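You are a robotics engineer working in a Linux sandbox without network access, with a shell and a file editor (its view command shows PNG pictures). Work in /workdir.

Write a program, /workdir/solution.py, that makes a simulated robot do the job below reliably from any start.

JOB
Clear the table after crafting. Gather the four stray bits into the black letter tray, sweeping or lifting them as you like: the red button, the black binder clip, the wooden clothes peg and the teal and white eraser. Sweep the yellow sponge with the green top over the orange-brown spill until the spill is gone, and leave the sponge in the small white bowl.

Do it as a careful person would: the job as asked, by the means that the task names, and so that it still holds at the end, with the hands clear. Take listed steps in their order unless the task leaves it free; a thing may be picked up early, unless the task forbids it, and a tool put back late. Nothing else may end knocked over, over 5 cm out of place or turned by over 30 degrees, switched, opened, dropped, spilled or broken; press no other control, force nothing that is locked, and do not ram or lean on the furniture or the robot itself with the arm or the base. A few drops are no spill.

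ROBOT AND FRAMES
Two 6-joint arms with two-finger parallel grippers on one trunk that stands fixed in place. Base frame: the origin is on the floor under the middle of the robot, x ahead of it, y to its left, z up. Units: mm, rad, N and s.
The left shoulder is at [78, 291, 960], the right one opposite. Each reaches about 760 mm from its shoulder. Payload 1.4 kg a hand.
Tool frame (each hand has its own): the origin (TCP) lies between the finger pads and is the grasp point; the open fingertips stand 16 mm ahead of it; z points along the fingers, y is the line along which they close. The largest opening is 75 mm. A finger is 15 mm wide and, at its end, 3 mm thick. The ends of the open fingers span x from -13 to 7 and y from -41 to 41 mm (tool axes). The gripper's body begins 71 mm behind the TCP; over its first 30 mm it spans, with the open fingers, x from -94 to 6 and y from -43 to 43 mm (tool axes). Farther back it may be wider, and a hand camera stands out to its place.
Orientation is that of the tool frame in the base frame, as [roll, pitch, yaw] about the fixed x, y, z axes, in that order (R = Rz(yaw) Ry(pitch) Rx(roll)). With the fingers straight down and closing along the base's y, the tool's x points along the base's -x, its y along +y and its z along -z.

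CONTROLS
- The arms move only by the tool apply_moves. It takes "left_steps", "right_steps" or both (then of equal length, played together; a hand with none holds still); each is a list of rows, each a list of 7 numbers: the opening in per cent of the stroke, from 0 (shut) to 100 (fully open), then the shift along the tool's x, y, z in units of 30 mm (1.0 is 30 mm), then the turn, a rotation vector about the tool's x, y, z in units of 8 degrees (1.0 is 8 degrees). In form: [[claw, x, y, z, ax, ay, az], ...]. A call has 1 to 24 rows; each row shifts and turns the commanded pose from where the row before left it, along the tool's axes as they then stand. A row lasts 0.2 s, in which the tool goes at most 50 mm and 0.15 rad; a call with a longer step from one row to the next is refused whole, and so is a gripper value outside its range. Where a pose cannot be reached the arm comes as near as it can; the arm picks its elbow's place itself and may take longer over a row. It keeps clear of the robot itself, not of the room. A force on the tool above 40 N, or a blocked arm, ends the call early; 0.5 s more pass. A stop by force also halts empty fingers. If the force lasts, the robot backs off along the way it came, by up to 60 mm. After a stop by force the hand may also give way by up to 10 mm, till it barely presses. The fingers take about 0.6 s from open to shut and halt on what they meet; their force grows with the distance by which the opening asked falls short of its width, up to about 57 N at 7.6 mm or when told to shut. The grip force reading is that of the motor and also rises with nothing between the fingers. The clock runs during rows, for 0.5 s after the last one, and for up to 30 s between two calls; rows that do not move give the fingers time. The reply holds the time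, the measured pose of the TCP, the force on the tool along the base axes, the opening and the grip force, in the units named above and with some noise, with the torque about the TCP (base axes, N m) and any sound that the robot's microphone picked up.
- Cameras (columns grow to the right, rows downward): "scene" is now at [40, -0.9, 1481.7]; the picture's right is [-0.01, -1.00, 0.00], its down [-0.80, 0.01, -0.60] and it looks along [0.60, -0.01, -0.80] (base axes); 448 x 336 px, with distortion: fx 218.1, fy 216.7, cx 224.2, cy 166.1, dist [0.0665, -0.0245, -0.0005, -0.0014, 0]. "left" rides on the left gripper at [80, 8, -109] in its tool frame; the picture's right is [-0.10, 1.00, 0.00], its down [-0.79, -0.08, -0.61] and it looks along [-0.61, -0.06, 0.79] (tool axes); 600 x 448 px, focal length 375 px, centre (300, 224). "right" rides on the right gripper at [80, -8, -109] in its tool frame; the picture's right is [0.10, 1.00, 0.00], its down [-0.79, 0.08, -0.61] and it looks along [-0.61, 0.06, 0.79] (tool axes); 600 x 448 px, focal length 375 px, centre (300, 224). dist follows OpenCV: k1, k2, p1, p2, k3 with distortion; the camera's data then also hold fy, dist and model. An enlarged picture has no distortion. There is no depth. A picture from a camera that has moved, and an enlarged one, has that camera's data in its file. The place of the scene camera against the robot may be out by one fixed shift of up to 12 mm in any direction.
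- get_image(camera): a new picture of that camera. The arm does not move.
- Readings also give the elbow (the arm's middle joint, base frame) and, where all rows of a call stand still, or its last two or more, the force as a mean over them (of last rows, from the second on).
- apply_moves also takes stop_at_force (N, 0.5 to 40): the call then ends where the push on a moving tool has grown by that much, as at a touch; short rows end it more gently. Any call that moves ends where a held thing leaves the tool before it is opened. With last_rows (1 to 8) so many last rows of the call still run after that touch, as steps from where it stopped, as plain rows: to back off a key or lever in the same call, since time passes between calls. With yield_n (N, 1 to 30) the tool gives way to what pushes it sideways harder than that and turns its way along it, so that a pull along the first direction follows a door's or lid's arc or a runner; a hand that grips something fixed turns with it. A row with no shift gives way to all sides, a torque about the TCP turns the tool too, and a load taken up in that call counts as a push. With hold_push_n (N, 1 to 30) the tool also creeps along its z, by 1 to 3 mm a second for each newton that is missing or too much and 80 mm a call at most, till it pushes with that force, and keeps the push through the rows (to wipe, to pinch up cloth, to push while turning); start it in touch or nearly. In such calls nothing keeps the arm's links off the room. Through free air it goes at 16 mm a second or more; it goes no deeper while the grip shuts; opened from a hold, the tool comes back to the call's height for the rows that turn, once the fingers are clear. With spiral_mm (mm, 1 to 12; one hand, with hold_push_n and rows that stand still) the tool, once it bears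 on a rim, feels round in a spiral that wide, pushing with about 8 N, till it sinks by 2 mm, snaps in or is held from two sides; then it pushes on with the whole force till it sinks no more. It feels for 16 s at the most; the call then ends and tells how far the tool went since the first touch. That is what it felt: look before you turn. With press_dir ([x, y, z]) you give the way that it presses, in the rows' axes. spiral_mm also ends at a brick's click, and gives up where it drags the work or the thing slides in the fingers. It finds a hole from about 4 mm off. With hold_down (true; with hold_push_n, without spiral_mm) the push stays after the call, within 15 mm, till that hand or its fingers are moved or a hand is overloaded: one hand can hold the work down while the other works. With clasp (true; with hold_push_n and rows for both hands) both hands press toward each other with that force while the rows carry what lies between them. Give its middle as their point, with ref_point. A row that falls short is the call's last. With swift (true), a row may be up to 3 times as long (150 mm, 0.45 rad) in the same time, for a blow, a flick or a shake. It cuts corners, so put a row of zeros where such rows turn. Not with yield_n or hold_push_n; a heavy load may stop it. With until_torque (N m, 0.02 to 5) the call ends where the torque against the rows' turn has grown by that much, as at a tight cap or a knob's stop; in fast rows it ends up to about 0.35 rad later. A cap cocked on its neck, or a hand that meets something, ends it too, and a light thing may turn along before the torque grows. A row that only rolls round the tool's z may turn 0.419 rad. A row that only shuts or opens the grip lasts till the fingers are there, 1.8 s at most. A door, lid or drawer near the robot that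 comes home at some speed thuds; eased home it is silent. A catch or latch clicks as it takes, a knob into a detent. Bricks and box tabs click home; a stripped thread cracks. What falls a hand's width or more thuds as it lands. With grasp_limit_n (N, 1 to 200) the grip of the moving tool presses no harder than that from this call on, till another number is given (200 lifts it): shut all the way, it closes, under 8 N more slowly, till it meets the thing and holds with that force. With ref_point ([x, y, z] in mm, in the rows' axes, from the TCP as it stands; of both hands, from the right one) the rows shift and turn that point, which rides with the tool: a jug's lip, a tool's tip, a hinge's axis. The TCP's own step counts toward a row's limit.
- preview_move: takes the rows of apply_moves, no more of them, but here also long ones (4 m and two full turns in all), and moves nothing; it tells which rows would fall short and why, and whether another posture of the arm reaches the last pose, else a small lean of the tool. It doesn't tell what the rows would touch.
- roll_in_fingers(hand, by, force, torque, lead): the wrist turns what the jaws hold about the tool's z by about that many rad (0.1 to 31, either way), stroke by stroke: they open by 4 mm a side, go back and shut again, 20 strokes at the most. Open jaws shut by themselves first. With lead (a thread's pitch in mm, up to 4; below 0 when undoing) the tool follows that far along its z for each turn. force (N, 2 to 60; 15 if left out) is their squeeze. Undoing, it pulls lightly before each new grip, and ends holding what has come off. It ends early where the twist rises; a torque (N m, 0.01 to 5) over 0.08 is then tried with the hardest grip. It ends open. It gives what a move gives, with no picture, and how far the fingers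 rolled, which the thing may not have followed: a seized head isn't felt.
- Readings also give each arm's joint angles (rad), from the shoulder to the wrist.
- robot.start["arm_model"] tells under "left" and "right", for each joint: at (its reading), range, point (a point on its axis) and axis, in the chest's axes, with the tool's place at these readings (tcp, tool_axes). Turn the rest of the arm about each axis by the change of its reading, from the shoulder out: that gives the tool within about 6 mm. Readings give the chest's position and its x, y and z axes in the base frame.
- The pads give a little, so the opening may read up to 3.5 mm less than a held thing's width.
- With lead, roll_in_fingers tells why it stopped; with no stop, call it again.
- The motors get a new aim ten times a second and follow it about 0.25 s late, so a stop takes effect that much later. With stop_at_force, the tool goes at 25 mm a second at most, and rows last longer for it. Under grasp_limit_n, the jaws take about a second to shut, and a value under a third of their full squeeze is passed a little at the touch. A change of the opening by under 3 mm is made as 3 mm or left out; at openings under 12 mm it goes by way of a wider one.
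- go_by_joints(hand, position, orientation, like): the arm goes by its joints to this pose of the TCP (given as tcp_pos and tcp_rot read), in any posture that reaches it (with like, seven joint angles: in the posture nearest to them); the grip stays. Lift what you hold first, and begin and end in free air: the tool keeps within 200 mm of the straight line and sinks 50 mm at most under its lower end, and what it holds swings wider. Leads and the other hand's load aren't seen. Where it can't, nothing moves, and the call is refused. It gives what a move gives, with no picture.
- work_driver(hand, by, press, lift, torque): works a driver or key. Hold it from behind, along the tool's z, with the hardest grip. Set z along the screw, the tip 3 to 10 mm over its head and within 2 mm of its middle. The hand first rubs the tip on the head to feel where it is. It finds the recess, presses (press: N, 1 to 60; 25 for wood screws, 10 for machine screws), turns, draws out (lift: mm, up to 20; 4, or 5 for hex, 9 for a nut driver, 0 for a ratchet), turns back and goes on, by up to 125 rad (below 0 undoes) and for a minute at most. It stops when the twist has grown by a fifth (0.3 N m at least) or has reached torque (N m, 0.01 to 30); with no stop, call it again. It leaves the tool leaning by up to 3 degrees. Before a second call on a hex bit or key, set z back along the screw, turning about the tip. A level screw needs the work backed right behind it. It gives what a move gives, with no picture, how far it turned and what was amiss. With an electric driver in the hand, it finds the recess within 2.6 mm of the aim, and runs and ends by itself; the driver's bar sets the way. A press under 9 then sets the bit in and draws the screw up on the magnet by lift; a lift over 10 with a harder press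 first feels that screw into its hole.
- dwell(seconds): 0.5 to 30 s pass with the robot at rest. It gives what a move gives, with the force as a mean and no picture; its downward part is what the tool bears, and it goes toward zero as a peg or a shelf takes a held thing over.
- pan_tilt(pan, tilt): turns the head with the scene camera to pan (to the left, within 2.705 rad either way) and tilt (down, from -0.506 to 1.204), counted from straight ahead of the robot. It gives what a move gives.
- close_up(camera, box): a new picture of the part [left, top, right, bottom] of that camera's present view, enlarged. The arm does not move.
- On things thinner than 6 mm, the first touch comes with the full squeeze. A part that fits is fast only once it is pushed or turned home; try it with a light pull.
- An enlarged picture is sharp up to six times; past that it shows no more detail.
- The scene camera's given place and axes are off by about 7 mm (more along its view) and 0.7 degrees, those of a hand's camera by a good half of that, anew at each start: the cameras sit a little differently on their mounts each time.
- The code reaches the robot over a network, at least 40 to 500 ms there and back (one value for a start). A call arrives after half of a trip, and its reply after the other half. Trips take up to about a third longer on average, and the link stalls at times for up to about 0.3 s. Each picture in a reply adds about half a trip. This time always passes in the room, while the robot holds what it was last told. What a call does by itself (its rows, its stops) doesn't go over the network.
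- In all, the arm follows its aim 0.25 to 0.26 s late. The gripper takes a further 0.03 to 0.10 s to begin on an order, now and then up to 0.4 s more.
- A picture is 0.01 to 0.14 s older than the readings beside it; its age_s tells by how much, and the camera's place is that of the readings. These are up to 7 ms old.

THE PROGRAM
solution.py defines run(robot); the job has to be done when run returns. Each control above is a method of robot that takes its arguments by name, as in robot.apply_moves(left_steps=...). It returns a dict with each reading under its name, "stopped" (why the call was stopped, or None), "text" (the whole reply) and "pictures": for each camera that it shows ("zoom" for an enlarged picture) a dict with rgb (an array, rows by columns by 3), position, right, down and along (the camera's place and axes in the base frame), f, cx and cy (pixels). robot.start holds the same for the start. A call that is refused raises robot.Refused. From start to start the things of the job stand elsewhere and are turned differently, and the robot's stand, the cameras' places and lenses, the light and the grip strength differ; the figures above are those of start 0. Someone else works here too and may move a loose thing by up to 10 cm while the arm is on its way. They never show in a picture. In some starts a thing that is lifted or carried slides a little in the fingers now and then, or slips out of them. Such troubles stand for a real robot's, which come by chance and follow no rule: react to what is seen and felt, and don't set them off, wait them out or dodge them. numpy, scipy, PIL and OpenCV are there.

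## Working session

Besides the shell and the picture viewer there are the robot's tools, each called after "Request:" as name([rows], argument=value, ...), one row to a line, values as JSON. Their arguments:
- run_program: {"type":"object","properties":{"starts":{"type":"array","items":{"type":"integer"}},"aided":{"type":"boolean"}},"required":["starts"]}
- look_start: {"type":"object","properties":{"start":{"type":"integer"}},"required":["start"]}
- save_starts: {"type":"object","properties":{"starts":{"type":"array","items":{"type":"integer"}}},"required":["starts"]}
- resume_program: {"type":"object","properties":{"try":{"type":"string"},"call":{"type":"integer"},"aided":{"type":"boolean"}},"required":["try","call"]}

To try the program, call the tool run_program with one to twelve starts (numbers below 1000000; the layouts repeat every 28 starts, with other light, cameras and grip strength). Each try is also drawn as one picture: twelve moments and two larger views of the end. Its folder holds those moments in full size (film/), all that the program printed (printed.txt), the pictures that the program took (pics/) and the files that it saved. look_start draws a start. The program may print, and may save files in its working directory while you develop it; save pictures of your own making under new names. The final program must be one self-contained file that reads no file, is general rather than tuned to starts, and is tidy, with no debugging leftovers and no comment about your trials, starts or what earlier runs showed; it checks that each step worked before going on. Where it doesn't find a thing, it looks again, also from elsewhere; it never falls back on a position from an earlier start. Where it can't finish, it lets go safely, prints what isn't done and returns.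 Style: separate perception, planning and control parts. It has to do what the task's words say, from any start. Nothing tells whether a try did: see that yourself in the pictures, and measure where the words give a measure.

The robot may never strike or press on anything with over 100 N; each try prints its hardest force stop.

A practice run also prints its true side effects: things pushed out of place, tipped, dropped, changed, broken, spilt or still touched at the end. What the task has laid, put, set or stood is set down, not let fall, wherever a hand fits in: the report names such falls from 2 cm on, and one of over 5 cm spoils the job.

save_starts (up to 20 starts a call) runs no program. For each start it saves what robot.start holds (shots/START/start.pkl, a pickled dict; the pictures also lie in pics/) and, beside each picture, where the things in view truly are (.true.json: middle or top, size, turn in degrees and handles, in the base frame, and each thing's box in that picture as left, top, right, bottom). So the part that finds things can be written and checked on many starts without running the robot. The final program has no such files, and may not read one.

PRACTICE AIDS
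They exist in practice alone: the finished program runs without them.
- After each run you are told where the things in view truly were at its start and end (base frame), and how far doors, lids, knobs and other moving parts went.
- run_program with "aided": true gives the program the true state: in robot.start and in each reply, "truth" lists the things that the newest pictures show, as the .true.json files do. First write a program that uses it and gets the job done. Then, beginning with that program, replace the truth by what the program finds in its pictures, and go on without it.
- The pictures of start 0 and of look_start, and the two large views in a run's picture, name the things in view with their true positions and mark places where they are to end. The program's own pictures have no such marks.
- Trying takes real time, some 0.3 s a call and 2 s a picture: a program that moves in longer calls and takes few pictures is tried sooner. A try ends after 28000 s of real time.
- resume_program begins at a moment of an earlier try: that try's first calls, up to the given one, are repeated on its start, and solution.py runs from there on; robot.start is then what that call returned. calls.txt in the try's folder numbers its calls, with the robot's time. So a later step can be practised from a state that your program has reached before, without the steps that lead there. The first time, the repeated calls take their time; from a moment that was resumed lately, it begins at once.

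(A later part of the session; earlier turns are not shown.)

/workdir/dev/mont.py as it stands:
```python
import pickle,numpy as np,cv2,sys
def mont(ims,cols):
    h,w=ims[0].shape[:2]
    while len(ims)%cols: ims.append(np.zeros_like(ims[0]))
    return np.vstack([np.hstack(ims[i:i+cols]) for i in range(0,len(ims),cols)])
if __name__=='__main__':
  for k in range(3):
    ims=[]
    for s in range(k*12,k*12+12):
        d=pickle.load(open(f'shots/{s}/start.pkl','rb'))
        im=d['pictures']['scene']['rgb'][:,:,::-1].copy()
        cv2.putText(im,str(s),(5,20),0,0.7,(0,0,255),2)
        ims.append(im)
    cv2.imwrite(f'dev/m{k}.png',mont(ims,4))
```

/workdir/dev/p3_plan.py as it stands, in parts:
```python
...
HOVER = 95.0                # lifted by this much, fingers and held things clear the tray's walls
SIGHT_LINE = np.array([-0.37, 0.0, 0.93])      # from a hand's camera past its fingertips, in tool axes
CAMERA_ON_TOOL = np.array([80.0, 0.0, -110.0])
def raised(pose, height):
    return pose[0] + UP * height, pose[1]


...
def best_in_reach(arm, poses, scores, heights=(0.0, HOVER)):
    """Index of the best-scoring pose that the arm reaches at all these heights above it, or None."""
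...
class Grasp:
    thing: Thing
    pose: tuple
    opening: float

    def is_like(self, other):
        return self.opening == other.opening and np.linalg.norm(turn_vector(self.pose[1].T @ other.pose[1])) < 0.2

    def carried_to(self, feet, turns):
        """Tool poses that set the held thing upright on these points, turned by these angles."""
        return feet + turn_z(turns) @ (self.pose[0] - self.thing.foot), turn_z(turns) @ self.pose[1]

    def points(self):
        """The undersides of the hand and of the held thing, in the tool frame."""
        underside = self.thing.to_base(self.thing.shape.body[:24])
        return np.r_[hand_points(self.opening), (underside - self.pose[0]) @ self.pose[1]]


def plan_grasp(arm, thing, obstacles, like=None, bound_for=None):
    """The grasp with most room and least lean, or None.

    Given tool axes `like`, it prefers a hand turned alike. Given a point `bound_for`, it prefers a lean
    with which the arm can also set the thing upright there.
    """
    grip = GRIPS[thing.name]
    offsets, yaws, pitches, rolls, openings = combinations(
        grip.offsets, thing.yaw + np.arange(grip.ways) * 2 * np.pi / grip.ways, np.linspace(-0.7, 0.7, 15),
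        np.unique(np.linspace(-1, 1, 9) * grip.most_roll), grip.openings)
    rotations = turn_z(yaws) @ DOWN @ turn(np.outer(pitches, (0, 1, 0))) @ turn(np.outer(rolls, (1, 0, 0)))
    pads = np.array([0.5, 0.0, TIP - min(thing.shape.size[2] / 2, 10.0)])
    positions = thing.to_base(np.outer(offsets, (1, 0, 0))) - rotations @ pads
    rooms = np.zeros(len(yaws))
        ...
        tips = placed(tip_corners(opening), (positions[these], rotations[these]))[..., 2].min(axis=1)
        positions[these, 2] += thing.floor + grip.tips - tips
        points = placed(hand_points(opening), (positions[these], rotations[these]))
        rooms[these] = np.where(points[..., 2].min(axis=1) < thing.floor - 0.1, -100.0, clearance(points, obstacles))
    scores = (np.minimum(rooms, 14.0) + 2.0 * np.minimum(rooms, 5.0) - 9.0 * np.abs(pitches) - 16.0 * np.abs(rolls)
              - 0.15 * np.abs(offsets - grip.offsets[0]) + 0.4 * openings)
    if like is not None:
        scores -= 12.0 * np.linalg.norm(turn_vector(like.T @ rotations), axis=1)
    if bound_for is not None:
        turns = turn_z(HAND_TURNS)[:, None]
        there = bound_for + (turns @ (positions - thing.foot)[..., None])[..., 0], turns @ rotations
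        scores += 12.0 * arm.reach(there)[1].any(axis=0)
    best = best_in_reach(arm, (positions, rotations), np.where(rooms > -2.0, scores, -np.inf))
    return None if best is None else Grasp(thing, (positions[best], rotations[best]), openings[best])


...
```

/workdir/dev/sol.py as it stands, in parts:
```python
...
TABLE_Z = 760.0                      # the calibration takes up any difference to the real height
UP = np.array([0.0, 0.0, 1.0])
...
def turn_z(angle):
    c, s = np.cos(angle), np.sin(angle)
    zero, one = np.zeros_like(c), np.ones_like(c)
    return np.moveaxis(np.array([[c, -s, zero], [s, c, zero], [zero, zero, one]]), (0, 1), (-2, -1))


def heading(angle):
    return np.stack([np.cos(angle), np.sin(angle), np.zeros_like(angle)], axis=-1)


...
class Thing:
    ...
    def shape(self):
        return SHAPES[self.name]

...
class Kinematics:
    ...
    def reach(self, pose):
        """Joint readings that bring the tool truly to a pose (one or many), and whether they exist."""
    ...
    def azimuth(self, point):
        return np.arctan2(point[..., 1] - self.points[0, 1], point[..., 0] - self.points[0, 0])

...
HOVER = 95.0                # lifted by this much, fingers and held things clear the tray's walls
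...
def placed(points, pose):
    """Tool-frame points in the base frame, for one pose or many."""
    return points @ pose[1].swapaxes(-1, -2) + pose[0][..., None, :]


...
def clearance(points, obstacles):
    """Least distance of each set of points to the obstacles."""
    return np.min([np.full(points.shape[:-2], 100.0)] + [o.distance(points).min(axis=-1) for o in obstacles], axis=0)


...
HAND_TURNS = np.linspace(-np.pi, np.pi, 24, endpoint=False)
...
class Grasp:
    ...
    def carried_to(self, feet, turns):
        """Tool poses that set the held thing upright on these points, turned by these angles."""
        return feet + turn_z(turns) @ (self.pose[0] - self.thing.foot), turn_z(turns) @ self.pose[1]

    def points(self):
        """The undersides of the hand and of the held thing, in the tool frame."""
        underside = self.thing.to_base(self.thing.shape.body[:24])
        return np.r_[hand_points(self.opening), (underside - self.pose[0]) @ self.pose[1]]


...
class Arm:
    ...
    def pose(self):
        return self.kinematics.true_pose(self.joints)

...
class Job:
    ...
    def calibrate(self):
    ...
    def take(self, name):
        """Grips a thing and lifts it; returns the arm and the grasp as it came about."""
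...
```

```bash
cd /workdir/dev; cat p5_job.py dbg.py pics.py build.sh; cat ../runs/014_start4/printed.txt | cut -c1-250 | tail -40; ls ../runs/014_start4 ../runs/014_start4/pics
```

```text
# ======================================================================================
# Job
# ======================================================================================


class Job:
    LANDMARKS = ("button", "peg", "eraser", "sponge", "bowl")
    CALIBRATION_VIEWS = ((1.2, 300.0), (-1.2, 300.0), (0.0, 240.0), (1.2, 240.0), (-1.2, 240.0), (0.0, 330.0))

    def __init__(self, robot):
        readings = dict(robot.start)
        self.observer = Observer(robot.start)
        self.calibration, self.things = self.observer.calibration, self.observer.things
        self.arms = {side: Arm(robot, readings, side, self.calibration.arms[side]) for side in SIDES}
        self.cameras = Cameras(robot, readings, self.arms, self.calibration)
        self.gathered = {}
        self.spill = None

    def arm_for(self, point):
        return self.arms["left" if point[1] > self.things["tray"].foot[1] else "right"]

    def park(self, arm):
        outward = 1.0 if arm.side == "left" else -1.0
        arm.go((np.array([200.0, outward * 570.0, TABLE_Z + 210.0]), turn_z(outward * 0.5) @ DOWN))

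    def survey(self):
        """Looks over the whole table from the head; returns the sightings."""
        view = self.cameras.from_head(WORK_AREA, tiles=3)
        self.observer.table_edge = WORK_AREA[0][0]
        self.observer.table_edge = self.observer.study(view).front_edge()
        sightings = self.observer.note(self.observer.study(view), ["tray"])
        study = self.observer.study(view)
        sightings.update(self.observer.note(study, [n for n in SHAPES if n != "tray" and n not in self.gathered]))
        self.spill = self.observer.find_spill(study)
        return sightings

    def calibrate(self):
        for arm in self.arms.values():
            self.park(arm)
        before = self.survey()
        for side, arm in self.arms.items():
            marks = {name: Landmark(replace(s.thing), [s]) for name, s in before.items()
                     if name in self.LANDMARKS and self.arm_for(s.thing.foot) is arm}
            self.calibration.landmarks += marks.values()
            targets = list(marks.values())
            for k, (swivel, distance) in enumerate(self.CALIBRATION_VIEWS):
                pose = plan_view(arm.kinematics, targets[k % len(targets)].thing.foot, swivel, distance)
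                if pose is None:
                    continue
                arm.go(pose)
                study = self.observer.study(self.cameras.from_hand(side))
                self.observer.note_fingertips(study)
                for name, mark in marks.items():
                    sighting = self.observer.sight(study, name)
                    if sighting and sighting.trusted.sum() >= 18:
                        mark.sightings.append(sighting)
                self.calibration.solve()
            self.park(arm)
        self.calibration.settled = True
        self.survey()

    # ---- taking things ----

    def obstacles(self, name):
        return [thing for other, thing in self.things.items() if other != name]

    def lift_clear(self, arm):
        """Raises the hand till its fingertips, and what they hold, can pass over the tray."""
        position, rotation = arm.pose
        lowest = placed(tip_corners(arm.gap), arm.pose)[:, 2].min()
        arm.rise_to(position[2] + TABLE_Z + HOVER - lowest)

    def travel(self, arm, pose):
        self.lift_clear(arm)
        arm.go(pose)

    def grasp_for(self, arm, name, like=None):
        bound_for = self.things["bowl"].foot + UP * 80.0 if name == "sponge" else None
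        grasp = plan_grasp(arm.kinematics, self.things[name], self.obstacles(name), like, bound_for)
        if grasp is None:
            raise Setback(f"there is no way to take the {name}")
        return grasp

    def shift_seen(self, arm, name):
        """Looks with the hand's camera; returns how far the thing lies from where it was thought to be."""
        before = self.things[name]
        study = self.observer.study(self.cameras.from_hand(arm.side))
        self.observer.note(study, [other for other in self.things if other not in (name, "tray")], least_trusted=22)
        if not self.observer.note(study, [name]):
            raise Setback(f"the {name} is not where it was seen")
        return np.linalg.norm(self.things[name].foot - before.foot)

    def approach(self, arm, name):
        """Brings the open hand just above a thing, following it if it has been moved."""
        grasp = self.grasp_for(arm, name)
        for _ in range(4):
            self.travel(arm, raised(grasp.pose, HOVER))
            arm.open_to(grasp.opening)
            shift = self.shift_seen(arm, name)
            grasp, before = self.grasp_for(arm, name, like=grasp.pose[1]), grasp
            if shift > 10.0 or not before.is_like(grasp):
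                continue
            above = grasp.thing.shape.size[2] - GRIPS[name].tips + 10.0
            arm.settle(raised(grasp.pose, above))
            if self.shift_seen(arm, name) < 3.0:
                return grasp
            grasp = self.grasp_for(arm, name, like=grasp.pose[1])
        raise Setback(f"the {name} does not stay in one place")

    def take(self, name):
        """Grips a thing and lifts it; returns the arm and the grasp as it came about."""
        arm, grip = self.arm_for(self.things[name].foot), GRIPS[name]
        grasp = self.approach(arm, name)
        height = grasp.pose[0][2]
        if grip.tips:
            arm.go(grasp.pose, pace=10.0, within=4.0)
        elif arm.touch_down(2.0, height, height - 10.0) > height + 6.0:
            raise Setback(f"a finger has landed on top of something at the {name}")
        if not arm.shut(grip):
            raise Setback(f"the fingers have missed the {name}")
        grasp.pose = arm.pose
        self.lift_clear(arm)
        return arm, grasp

    # ---- the steps of the job ----

    def gather(self, name):
        arm, grasp = self.take(name)
        plan = plan_tray_place(arm.kinematics, grasp, self.things["tray"], list(self.gathered.values()))
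        if plan is None:
            raise Setback(f"there is no place for the {name} in the tray")
        pose, thing = plan
        self.travel(arm, raised(pose, HOVER))
        height = pose[0][2]
        if arm.touch_down(2.0, height, height - 12.0) > height + 25.0:
            raise Setback("something is in the way above the tray")
        arm.open_to(grasp.opening)
        self.lift_clear(arm)
        self.gathered[name] = thing
        del self.things[name]

    def wipe(self, arm, grasp, stain):
        strokes = plan_strokes(arm.kinematics, grasp, stain, self.obstacles("sponge"), self.observer.table_edge)
        if strokes is None:
            raise Setback("there is no room to wipe")
        self.travel(arm, raised(strokes[0][0], HOVER))
        for start, end in strokes * 2:
            arm.go(raised(start, 25.0), pace=25.0, within=6.0)
            arm.touch_down(1.0, start[0][2], start[0][2] - 6.0)
            arm.slide(end[0] - start[0], 10.0, **arm.pressing(1.0))
            arm.rise_to(end[0][2] + 25.0)
        self.lift_clear(arm)

    def put_in_bowl(self, arm, grasp):
        pose = plan_bowl_place(arm.kinematics, grasp, self.things["bowl"], [self.things["tray"]])
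        if pose is None:
            raise Setback("the bowl is out of reach")
        self.travel(arm, raised(pose, 35.0))
        arm.settle(raised(pose, 8.0))
        arm.touch_down(4.0, pose[0][2] - 10.0, pose[0][2] - 20.0)
        arm.open_to(STROKE)
        arm.rise_to(pose[0][2] + 35.0)
"""development wrappers: record every reply, print positions"""
import sys,pickle,time; sys.path.insert(0,'/workdir/dev')
import importlib, sol; importlib.reload(sol)
from sol import *
np.set_printoptions(precision=1,suppress=True,linewidth=170)
class Rec:
    def __init__(s,robot): s._r=robot; s.start=robot.start; s.Refused=robot.Refused; s.log=[('start',{},robot.start)]
    def __getattr__(s,n):
        def f(**kw):
            r=getattr(s._r,n)(**kw); s.log.append((n,kw,r)); return r
        return f
    def save(s): pickle.dump(s.log,open('log.pkl','wb'))
def tipz(arm): return placed(tip_corners(arm.gap),arm.pose)[:,2].min()-TABLE_Z
def show(arm,tag,target=None):
    r=arm.readings; p,R=arm.pose
    e='' if target is None else f"err(tool) {target[1].T@(p-target[0])} rot {np.degrees(turn_vector(target[1].T@R))}"
    print(f"{tag} t={r['clock']} tipz {tipz(arm):.1f} {e} F {r[arm.side+'_contact_force']} gap {arm.gap} grip {r[arm.side+'_grip_force']} {r['stopped'] or ''}")
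def trace(names=('settle','touch_down','shut','open_to')):
    """prints the arm's state after these Arm methods"""
    for n in names:
        def wrapd(f,n=n):
            def g(self,*a,**k):
                r=f(self,*a,**k); show(self,'  '+n,a[0] if n in('settle','go') else None); return r
            return g
        setattr(Arm,n,wrapd(getattr(Arm,n)))
"""pics.py RUN|- cols width [from] : montage of the pictures in a Rec log (index list or slice)"""
import pickle,numpy as np,cv2,sys,glob
sys.path.insert(0,'/workdir/dev')
from mont import mont
run=sys.argv[1] if sys.argv[1]!='-' else sorted(glob.glob('/workdir/runs/*_start*'))[-1]
L=pickle.load(open(run+'/log.pkl','rb')); cols=int(sys.argv[2]); w=int(sys.argv[3]); h=int(w*.747)
P=[(i,k,p) for i,e in enumerate(L) for k,p in (e[2].get('pictures') or {}).items()]
sel=sys.argv[4]
if ':' in sel:
    a,b=sel.split(':'); P=P[int(a):int(b) if b else None] if a.startswith('-') else [p for p in P if int(a)<=p[0]<=int(b or 9999)]
else: P=[p for p in P if str(p[0]) in sel.split(',')]
ims=[]
for i,k,p in P:
    im=p['rgb'][:,:,::-1]; s=min(w/im.shape[1],h/im.shape[0]); o=np.zeros((h,w,3),np.uint8)
    im=cv2.resize(im,(int(im.shape[1]*s),int(im.shape[0]*s)),interpolation=cv2.INTER_AREA if s<1 else cv2.INTER_CUBIC); o[:im.shape[0],:im.shape[1]]=im
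    cv2.putText(o,f"{i} {k}",(4,16),0,0.5,(0,255,255),1); ims.append(o)
cv2.imwrite('/workdir/dev/v.png',mont(ims,cols))
#!/bin/sh
cd /workdir/dev; cat p[1-9]_*.py > sol.py
  rise_to t=84.0 tipz 193.2  F [0.8, 2.0, -0.3] gap 75.0 grip 0.1 
  settle t=99.9 tipz 44.6 err(tool) [-2.5  0.3 -2.8] rot [-0.1 -0.3 -0.2] F [4.4, -0.8, 1.1] gap 75.0 grip 0.1 
  shut t=105.9 tipz 9.1  F [-2.5, 1.1, 1.5] gap 45.2 grip 6.0 
  rise_to t=108.7 tipz 96.8  F [-2.1, 0.4, -2.2] gap 42.2 grip 6.0 
lean [  6.2  -6.6 -56.3]
Traceback (most recent call last):
  File "solution.py", line 5, in run
    try: go(rec)
         ~~^^^^^
  File "solution.py", line 10, in go
    job.wipe(arm,g,job.spill); robot.get_image(camera='right')
    ~~~~~~~~^^^^^^^^^^^^^^^^^
  File "/workdir/dev/sol.py", line 1189, in wipe
    raise Setback("there is no room to wipe")
sol.Setback: there is no room to wipe
../runs/014_start4:
calls.txt
film
film.png
log.pkl
pics
printed.txt
solution.py

../runs/014_start4/pics:
000_left.json
000_left.png
000_right.json
000_right.png
000_scene.json
000_scene.png
002_scene.json
002_scene.png
006_zoom.json
006_zoom.png
007_zoom.json
007_zoom.png
008_zoom.json
008_zoom.png
011_left.json
011_left.png
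016_left.json
016_left.png
019_left.json
019_left.png
021_left.json
021_left.png
025_left.json
025_left.png
028_left.json
028_left.png
032_right.json
032_right.png
036_right.json
036_right.png
039_right.json
039_right.png
043_right.json
043_right.png
048_right.json
048_right.png
051_right.json
051_right.png
053_zoom.json
053_zoom.png
054_zoom.json
054_zoom.png
055_zoom.json
055_zoom.png
059_right.json
059_right.png
065_right.json
065_right.png
```

```bash
cd /workdir/dev; python pics.py ../runs/014_start4 3 500 53,54,55,59,65; cp v.png v4.png; python pics.py ../runs/014_start13 3 500 -6:; cat ../runs/014_start13/printed.txt | tail -5; cat ../runs/014_start13/calls.txt | tail -12 | cut -c1-200
```

```text
  File "/workdir/dev/sol.py", line 1143, in approach
    shift = self.shift_seen(arm, name)
  File "/workdir/dev/sol.py", line 1134, in shift_seen
    raise Setback(f"the {name} is not where it was seen")
sol.Setback: the sponge is not where it was seen
36 69.7 s apply_moves
37 69.8 s get_image
38 74.7 s apply_moves
39 75.5 s apply_moves
40 75.6 s get_image
41 80.3 s apply_moves
42 80.4 s close_up
43 80.6 s close_up
44 80.7 s close_up
45 85.6 s apply_moves
46 86.4 s apply_moves
47 86.5 s get_imageTraceback (most recent call last):
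  File "/workdir/dev/pics.py", line 17, in <module>
    cv2.imwrite('/workdir/dev/v.png',mont(ims,cols))
                                     ~~~~^^^^^^^^^^
  File "/workdir/dev/mont.py", line 3, in mont
    h,w=ims[0].shape[:2]
        ~~~^^^
IndexError: list index out of range
```

View /workdir/dev/v4.png

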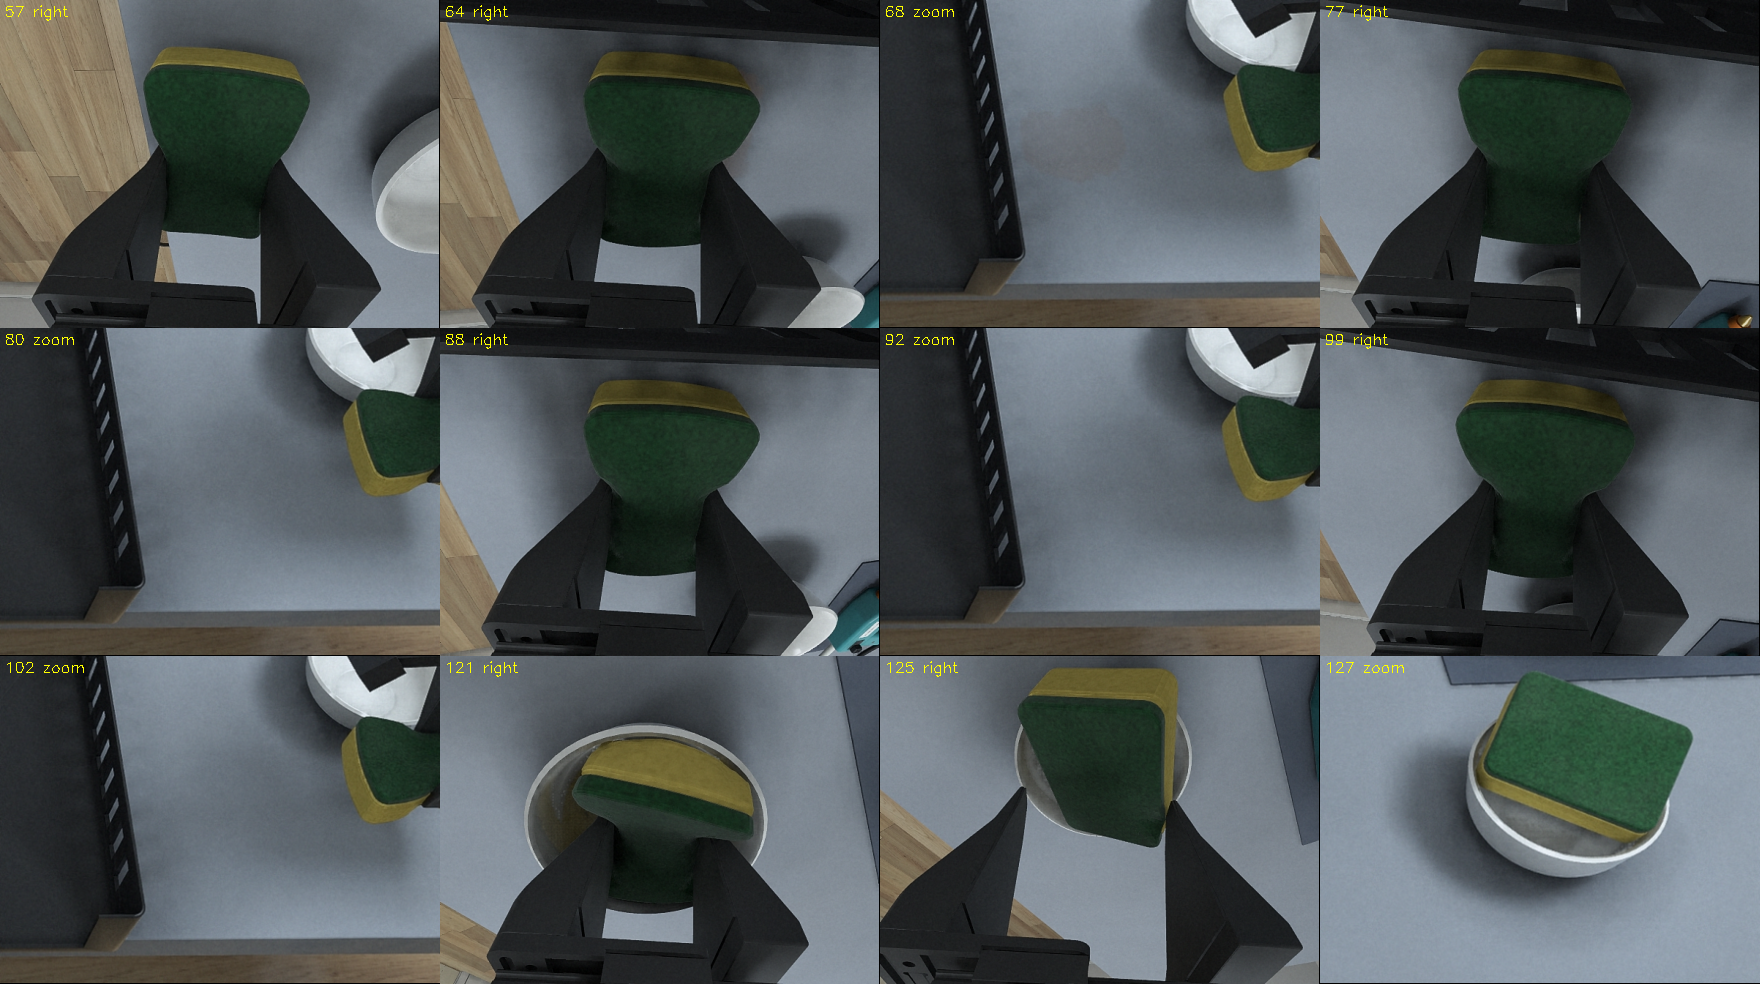

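View /workdir/dev/v.png

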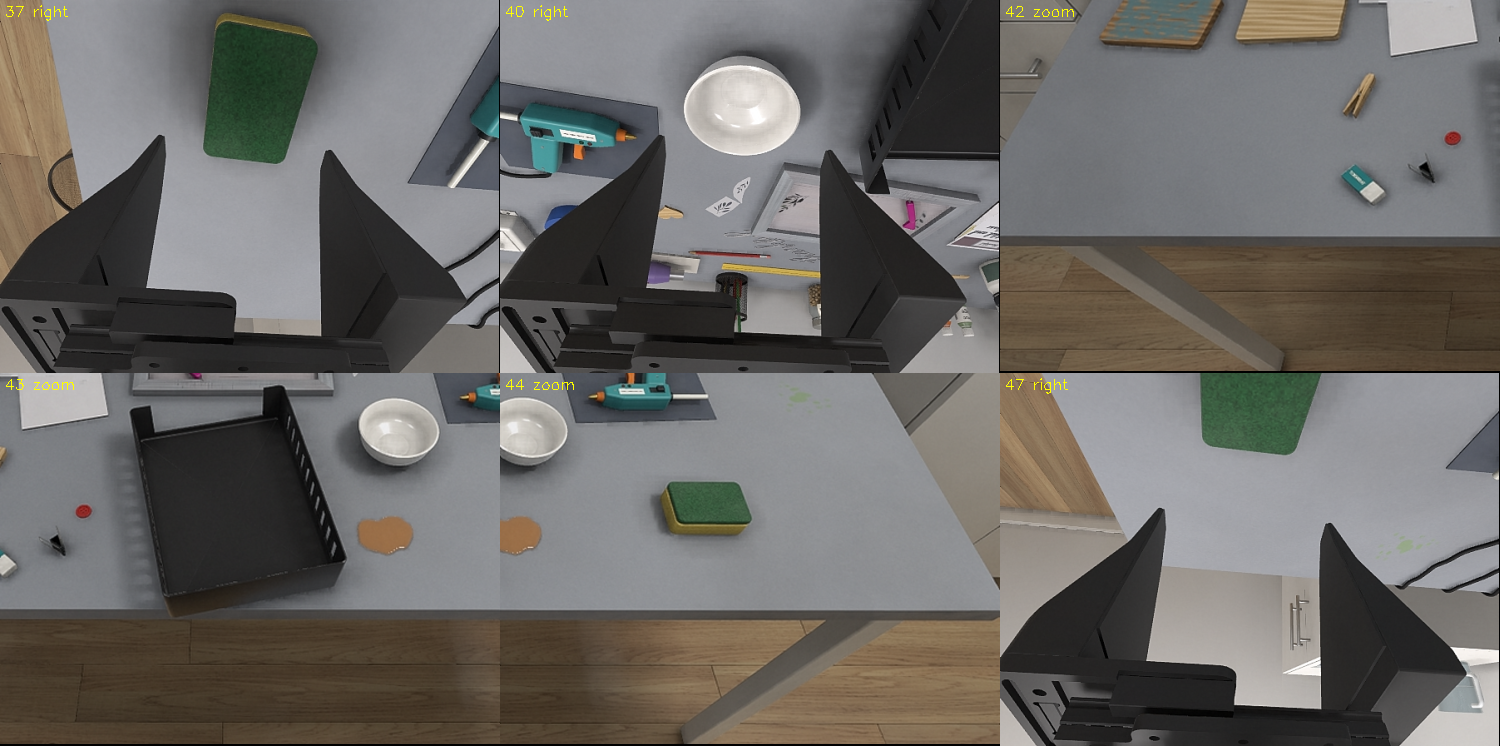

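```bash
cd /workdir/dev; cat >> dbg.py <<'EOF'
class EndOfLog(BaseException): pass
class Replay:
    """feeds a logged run back to the program"""
    class Refused(Exception): pass
    def __init__(s,run,stop=10**9): s.log=pickle.load(open(run+'/log.pkl','rb')); s.start=s.log[0][2]; s.k=0; s.stop=stop
    def __getattr__(s,n):
        def f(**kw):
            s.k+=1
            if s.k>=min(len(s.log),s.stop) or s.log[s.k][0]!=n: raise EndOfLog(s.k,n)
            return s.log[s.k][2]
        return f
EOF
cat > t1.py <<'EOF'
from dbg import *
r=Replay('../runs/014_start4'); t=time.process_time()
job=Job(r); job.calibrate(); print('cpu',time.process_time()-t)
arm,g=job.take('sponge'); print('cpu',time.process_time()-t)
print({k:v.place for k,v in job.things.items()}, job.observer.table_edge)
print(job.spill.min(0),job.spill.max(0)); print(g.pose[0],g.thing.place)
for e in r.log[::-1]:
    if 'truth' in e[2]: print([(t['name'],t.get('middle') or t.get('top')) for t in e[2]['truth']]); break
pickle.dump((job.things,job.spill,g,arm.kinematics,job.observer.table_edge),open('s4.pkl','wb'))
EOF
python t1.py; python pics.py ../runs/014_start4 3 500 -5:
```

```text
cpu 10.587391363999998
cpu 12.386842348
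{'tray': array([521.3,  28.2,   6.3]), 'button': array([502.9, 246.7,   3.6]), 'clip': array([544.9, 230.5,   1. ]), 'peg': array([655.4, 213.9,   5.7]), 'eraser': array([553.8, 309. ,   4.6]), 'sponge': array([ 437.9, -369.3,    5.5]), 'bowl': array([ 593.1, -440.8,    4.1])} 394.0
[ 473.8 -187.6  760. ] [ 530.  -117.5  760. ]
[ 439.2 -369.   788.3] [ 438.3 -369.2    5.5]
[('button', None), ('letter tray', None), ('binder clip', None), ('clothes peg', None), ('eraser', None), ('sponge', None), ('small bowl', None), ('glue gun switch', None), ('loaded glue stick', None), ('hot glue gun', None), ('glue gun trigger', None), ('silicone glue mat', None)]
```

View /workdir/dev/v.png

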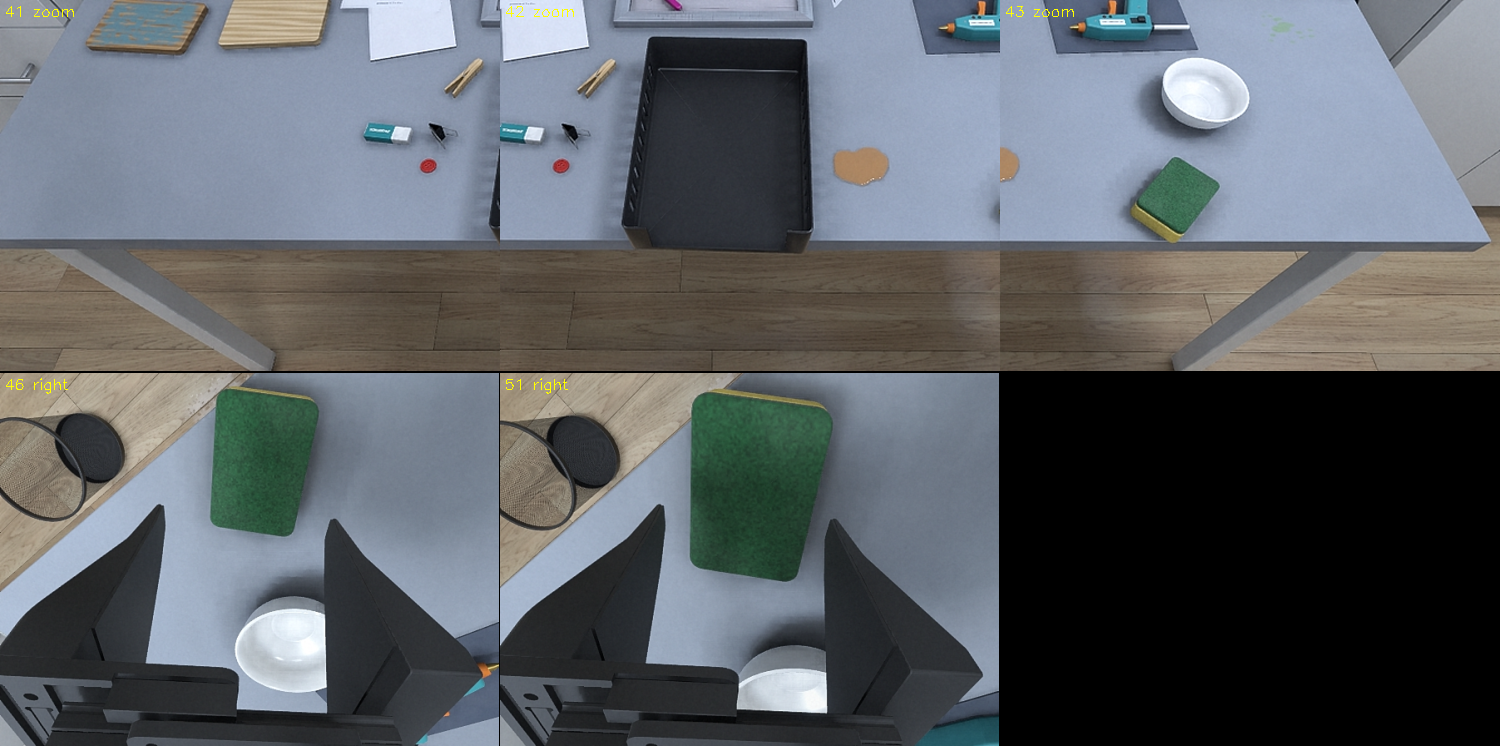

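```bash
cd /workdir/dev; cat > t1.py <<'EOF'
from dbg import *
things,stain,grasp,arm,table_edge=pickle.load(open('s4.pkl','rb'))
obstacles=[t for k,t in things.items() if k!='sponge']
length, width, _ = grasp.thing.shape.size
outward = heading(arm.azimuth(stain.mean(axis=0)))
print(arm.offsets*57,arm.shift)
for hand_turn in HAND_TURNS:
  for endways in (0,1):
    lead_in=lead_out=-0.4
    way = heading(grasp.thing.yaw + hand_turn + (0.0 if endways else np.pi / 2))
    way *= 1.0 if way @ outward > 0 else -1.0
    across = np.cross(UP, way)
    depth, breadth = (length, width) if endways else (width, length)
    along, beside = stain @ way, stain @ across
    spread = max(np.ptp(beside) - 0.7 * breadth, 8.0)
    lanes = (beside.min() + beside.max()) / 2 + spread * np.linspace(-0.5, 0.5, 2 + int(spread / (0.6 * breadth)))
    first = along.min() - lead_in * depth / 2
    last = max(along.max() + lead_out * depth / 2, first + 30.0)
    feet = lanes[:, None, None] * across + np.linspace(first, last, 4)[:, None] * way + UP * TABLE_Z
    poses = grasp.carried_to(feet, hand_turn)
    room = clearance(placed(grasp.points(), poses), obstacles).min()
    ends=poses[0][:,[0,-1]]
    trial = np.r_[ends, ends + UP * HOVER].reshape(-1, 3)
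    j,ok=arm.reach((trial, np.broadcast_to(poses[1], (len(trial), 3, 3))))
    print(round(hand_turn*57.3),endways,round(room,1),ok*1,np.round(j[1],2).tolist())
EOF
python t1.py | head -40
```

```text
[-0.7 -1.3  0.7 -1.8  0.4 -3.2] [ -6.8   8.2 -10.3]
-180 0 -14.0 [1 1 1 1 1 1 1 1] [0.43, 0.83, 1.46, 0.75, 1.62, -1.91]
-180 1 -15.1 [1 1 1 1 1 1 1 1] [0.38, 0.74, 1.61, 0.68, 1.61, -1.97]
-165 0 -14.0 [0 0 0 0 0 0 0 0] [0.42, 0.78, 1.54, 0.7, 1.58, -2.19]
-165 1 -13.7 [0 0 0 0 0 0 0 0] [0.34, 0.72, 1.66, 0.65, 1.56, -2.27]
-150 0 -12.8 [0 0 0 0 0 0 0 0] [0.4, 0.73, 1.63, 0.66, 1.53, -2.5]
-150 1 -5.6 [0 0 0 0 0 0 0 0] [0.31, 0.7, 1.69, 0.64, 1.52, -2.5]
-135 0 -0.1 [0 0 0 0 0 0 0 0] [0.37, 0.67, 1.74, 0.63, 1.49, -2.5]
-135 1 8.1 [0 0 0 0 0 0 0 0] [0.28, 0.67, 1.74, 0.63, 1.48, -2.5]
-120 0 0.6 [0 0 0 0 0 0 0 0] [0.33, 0.59, 1.9, 0.58, 1.45, -2.5]
-120 1 4.2 [0 0 0 0 0 0 0 0] [0.22, 0.6, 1.88, 0.6, 1.44, 2.5]
-105 0 0.1 [0 0 0 0 0 0 0 0] [0.16, 0.71, 1.67, 0.75, 1.41, 2.5]
-105 1 0.4 [0 0 0 0 0 0 0 0] [0.19, 0.76, 1.59, 0.78, 1.42, 2.5]
-90 0 0.1 [0 0 0 0 0 0 0 0] [0.15, 0.82, 1.47, 0.88, 1.4, 2.5]
-90 1 -2.5 [0 0 0 0 0 0 0 0] [0.19, 0.85, 1.41, 0.9, 1.4, 2.5]
-75 0 4.7 [0 0 0 0 0 0 0 0] [0.15, 0.92, 1.28, 1.01, 1.41, 2.26]
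-75 1 -1.9 [0 0 0 0 0 0 0 0] [0.19, 0.94, 1.25, 1.02, 1.4, 2.31]
-60 0 12.8 [0 1 0 0 0 1 0 0] [0.15, 1.01, 1.11, 1.13, 1.42, 2.0]
-60 1 2.3 [1 0 1 0 1 0 1 0] [0.2, 1.0, 1.12, 1.12, 1.42, 2.05]
-45 0 20.1 [1 1 1 1 1 0 1 0] [0.16, 1.1, 0.93, 1.26, 1.44, 1.74]
-45 1 7.5 [1 1 1 1 0 0 1 1] [0.21, 1.07, 1.0, 1.22, 1.44, 1.79]
-30 0 10.8 [1 1 1 1 0 0 0 0] [0.18, 1.25, 0.65, 1.42, 1.47, 1.5]
-30 1 0.7 [1 1 1 1 0 0 0 0] [0.22, 1.16, 0.82, 1.33, 1.46, 1.54]
-15 0 4.1 [1 0 1 0 0 0 0 0] [0.21, 1.4, 0.32, 1.6, 1.5, 1.27]
-15 1 -2.3 [1 1 0 0 0 0 0 0] [0.17, 1.23, 0.67, 1.43, 1.51, 1.22]
0 0 0.9 [1 0 1 0 0 0 0 0] [0.24, 1.41, 0.28, 1.65, 1.54, 1.04]
0 1 -0.2 [1 0 0 0 0 0 0 0] [0.19, 1.36, 0.41, 1.57, 1.54, 0.99]
15 0 -6.1 [0 0 0 0 0 0 0 0] [0.28, 1.45, 0.18, 1.71, 1.57, 0.82]
15 1 -3.1 [0 0 0 0 0 0 0 0] [0.22, 1.43, 0.26, 1.65, 1.58, 0.76]
30 0 -7.8 [0 0 0 0 0 0 0 0] [0.32, 1.46, 0.17, 1.71, 1.61, 0.6]
30 1 -5.5 [0 0 0 0 0 0 0 0] [0.25, 1.43, 0.22, 1.67, 1.62, 0.53]
45 0 -15.2 [0 0 0 0 0 0 0 0] [0.36, 1.43, 0.22, 1.67, 1.64, 0.38]
45 1 -8.0 [0 0 0 0 0 0 0 0] [0.28, 1.45, 0.17, 1.69, 1.65, 0.31]
60 0 -23.5 [0 0 0 0 0 0 0 0] [0.39, 1.41, 0.27, 1.61, 1.67, 0.15]
60 1 -19.9 [0 0 0 0 0 0 0 0] [0.32, 1.45, 0.17, 1.67, 1.68, 0.08]
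75 0 -25.8 [0 0 0 0 0 0 0 0] [0.33, 1.38, 0.36, 1.52, 1.7, -0.17]
75 1 -25.8 [0 0 1 0 0 0 0 0] [0.36, 1.42, 0.23, 1.6, 1.7, -0.14]
90 0 -25.8 [1 0 1 0 0 0 0 0] [0.37, 1.32, 0.48, 1.42, 1.72, -0.4]
90 1 -25.8 [1 0 1 0 0 0 0 0] [0.4, 1.41, 0.27, 1.54, 1.72, -0.37]
105 0 -21.2 [1 1 1 0 1 0 0 0] [0.39, 1.22, 0.7, 1.27, 1.72, -0.64]
```

```bash
cd /workdir/dev; python - <<'EOF'
import re
s=open('p3_plan.py').read()
s=s.replace('''def plan_grasp(arm, thing, obstacles, like=None, bound_for=None):
    """The grasp with most room and least lean, or None.

    Given tool axes `like`, it prefers a hand turned alike. Given a point `bound_for`, it prefers a lean
    with which the arm can also set the thing upright there.
    """''','''def plan_grasp(arm, thing, obstacles, like=None, bound_for=()):
    """The grasp with most room and least lean, or None.

    Given tool axes `like`, it prefers a hand turned alike. Given points `bound_for`, it prefers a lean
    with which the arm can also hold the thing upright there, turned in many ways.
    """''')
s=s.replace('''    if bound_for is not None:
        turns = turn_z(HAND_TURNS)[:, None]
        there = bound_for + (turns @ (positions - thing.foot)[..., None])[..., 0], turns @ rotations
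        scores += 12.0 * arm.reach(there)[1].any(axis=0)
    best = best_in_reach(arm, (positions, rotations), np.where(rooms > -2.0, scores, -np.inf))
    return None if best is None else Grasp(thing, (positions[best], rotations[best]), openings[best])
''','''    for point in bound_for:
        turns = turn_z(HAND_TURNS)[:, None]
        there = point + (turns @ (positions - thing.foot)[..., None])[..., 0], turns @ rotations
        scores += 4.0 * np.sqrt(np.minimum(arm.reach(there)[1].sum(axis=0), 12))
    best = best_in_reach(arm, (positions, rotations), np.where(rooms > -2.0, scores, -np.inf))
    return None if best is None else Grasp(thing, (positions[best], rotations[best]), openings[best], rooms[best])


def plan_hover(arm, grasp):
    """A pose high over a grasp, turned alike, from which the camera sees the whole thing."""
    position, rotation = raised(grasp.pose, HOVER)
    to_thing, way = grasp.thing.middle - position - rotation @ CAMERA_ON_TOOL, rotation @ SIGHT_LINE
    aside = to_thing - way * to_thing[2] / way[2]
    poses = [(position + share * aside, rotation) for share in (1.0, 0.5)]
    return next((pose for pose in poses if arm.reach(pose)[1]), (position, rotation))
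''')
s=s.replace('''    opening: float

    def is_like''','''    opening: float
    room: float

    def is_like''')
s=s.replace('''        trial = np.r_[ends, ends + UP * HOVER].reshape(-1, 3)
''','''        trial = np.r_[ends, ends + UP * SKIM, ends[:, [0, 0]] + UP * HOVER].reshape(-1, 3)
''')
s=s.replace('''SIGHT_LINE = np''','''SKIM = 25.0                 # the sponge is lifted by this much between strokes
SIGHT_LINE = np''')
open('p3_plan.py','w').write(s)
EOF
sh build.sh; python - <<'EOF'
import json
d=json.load(open('/workdir/shots/0/pics/000_scene.true.json')) if True else 0
print(type(d)); 
for t in (d if isinstance(d,list) else d.items()): print(str(t)[:260])
EOF
```

```text
<class 'dict'>
('time_s', 0.0)
('things', [{'name': 'button', 'centre': [384.0, 273.0, 762.0], 'size': [22.0, 21.0, 4.0], 'yaw': -130.0, 'tilt': 0, 'foot_top_z': [760.0, 764.0], 'box': [141, 206, 147, 212]}, {'name': 'letter tray', 'centre': [490.0, 0.0, 792.0], 'size': [220.0, 300.0, 65.0]
```

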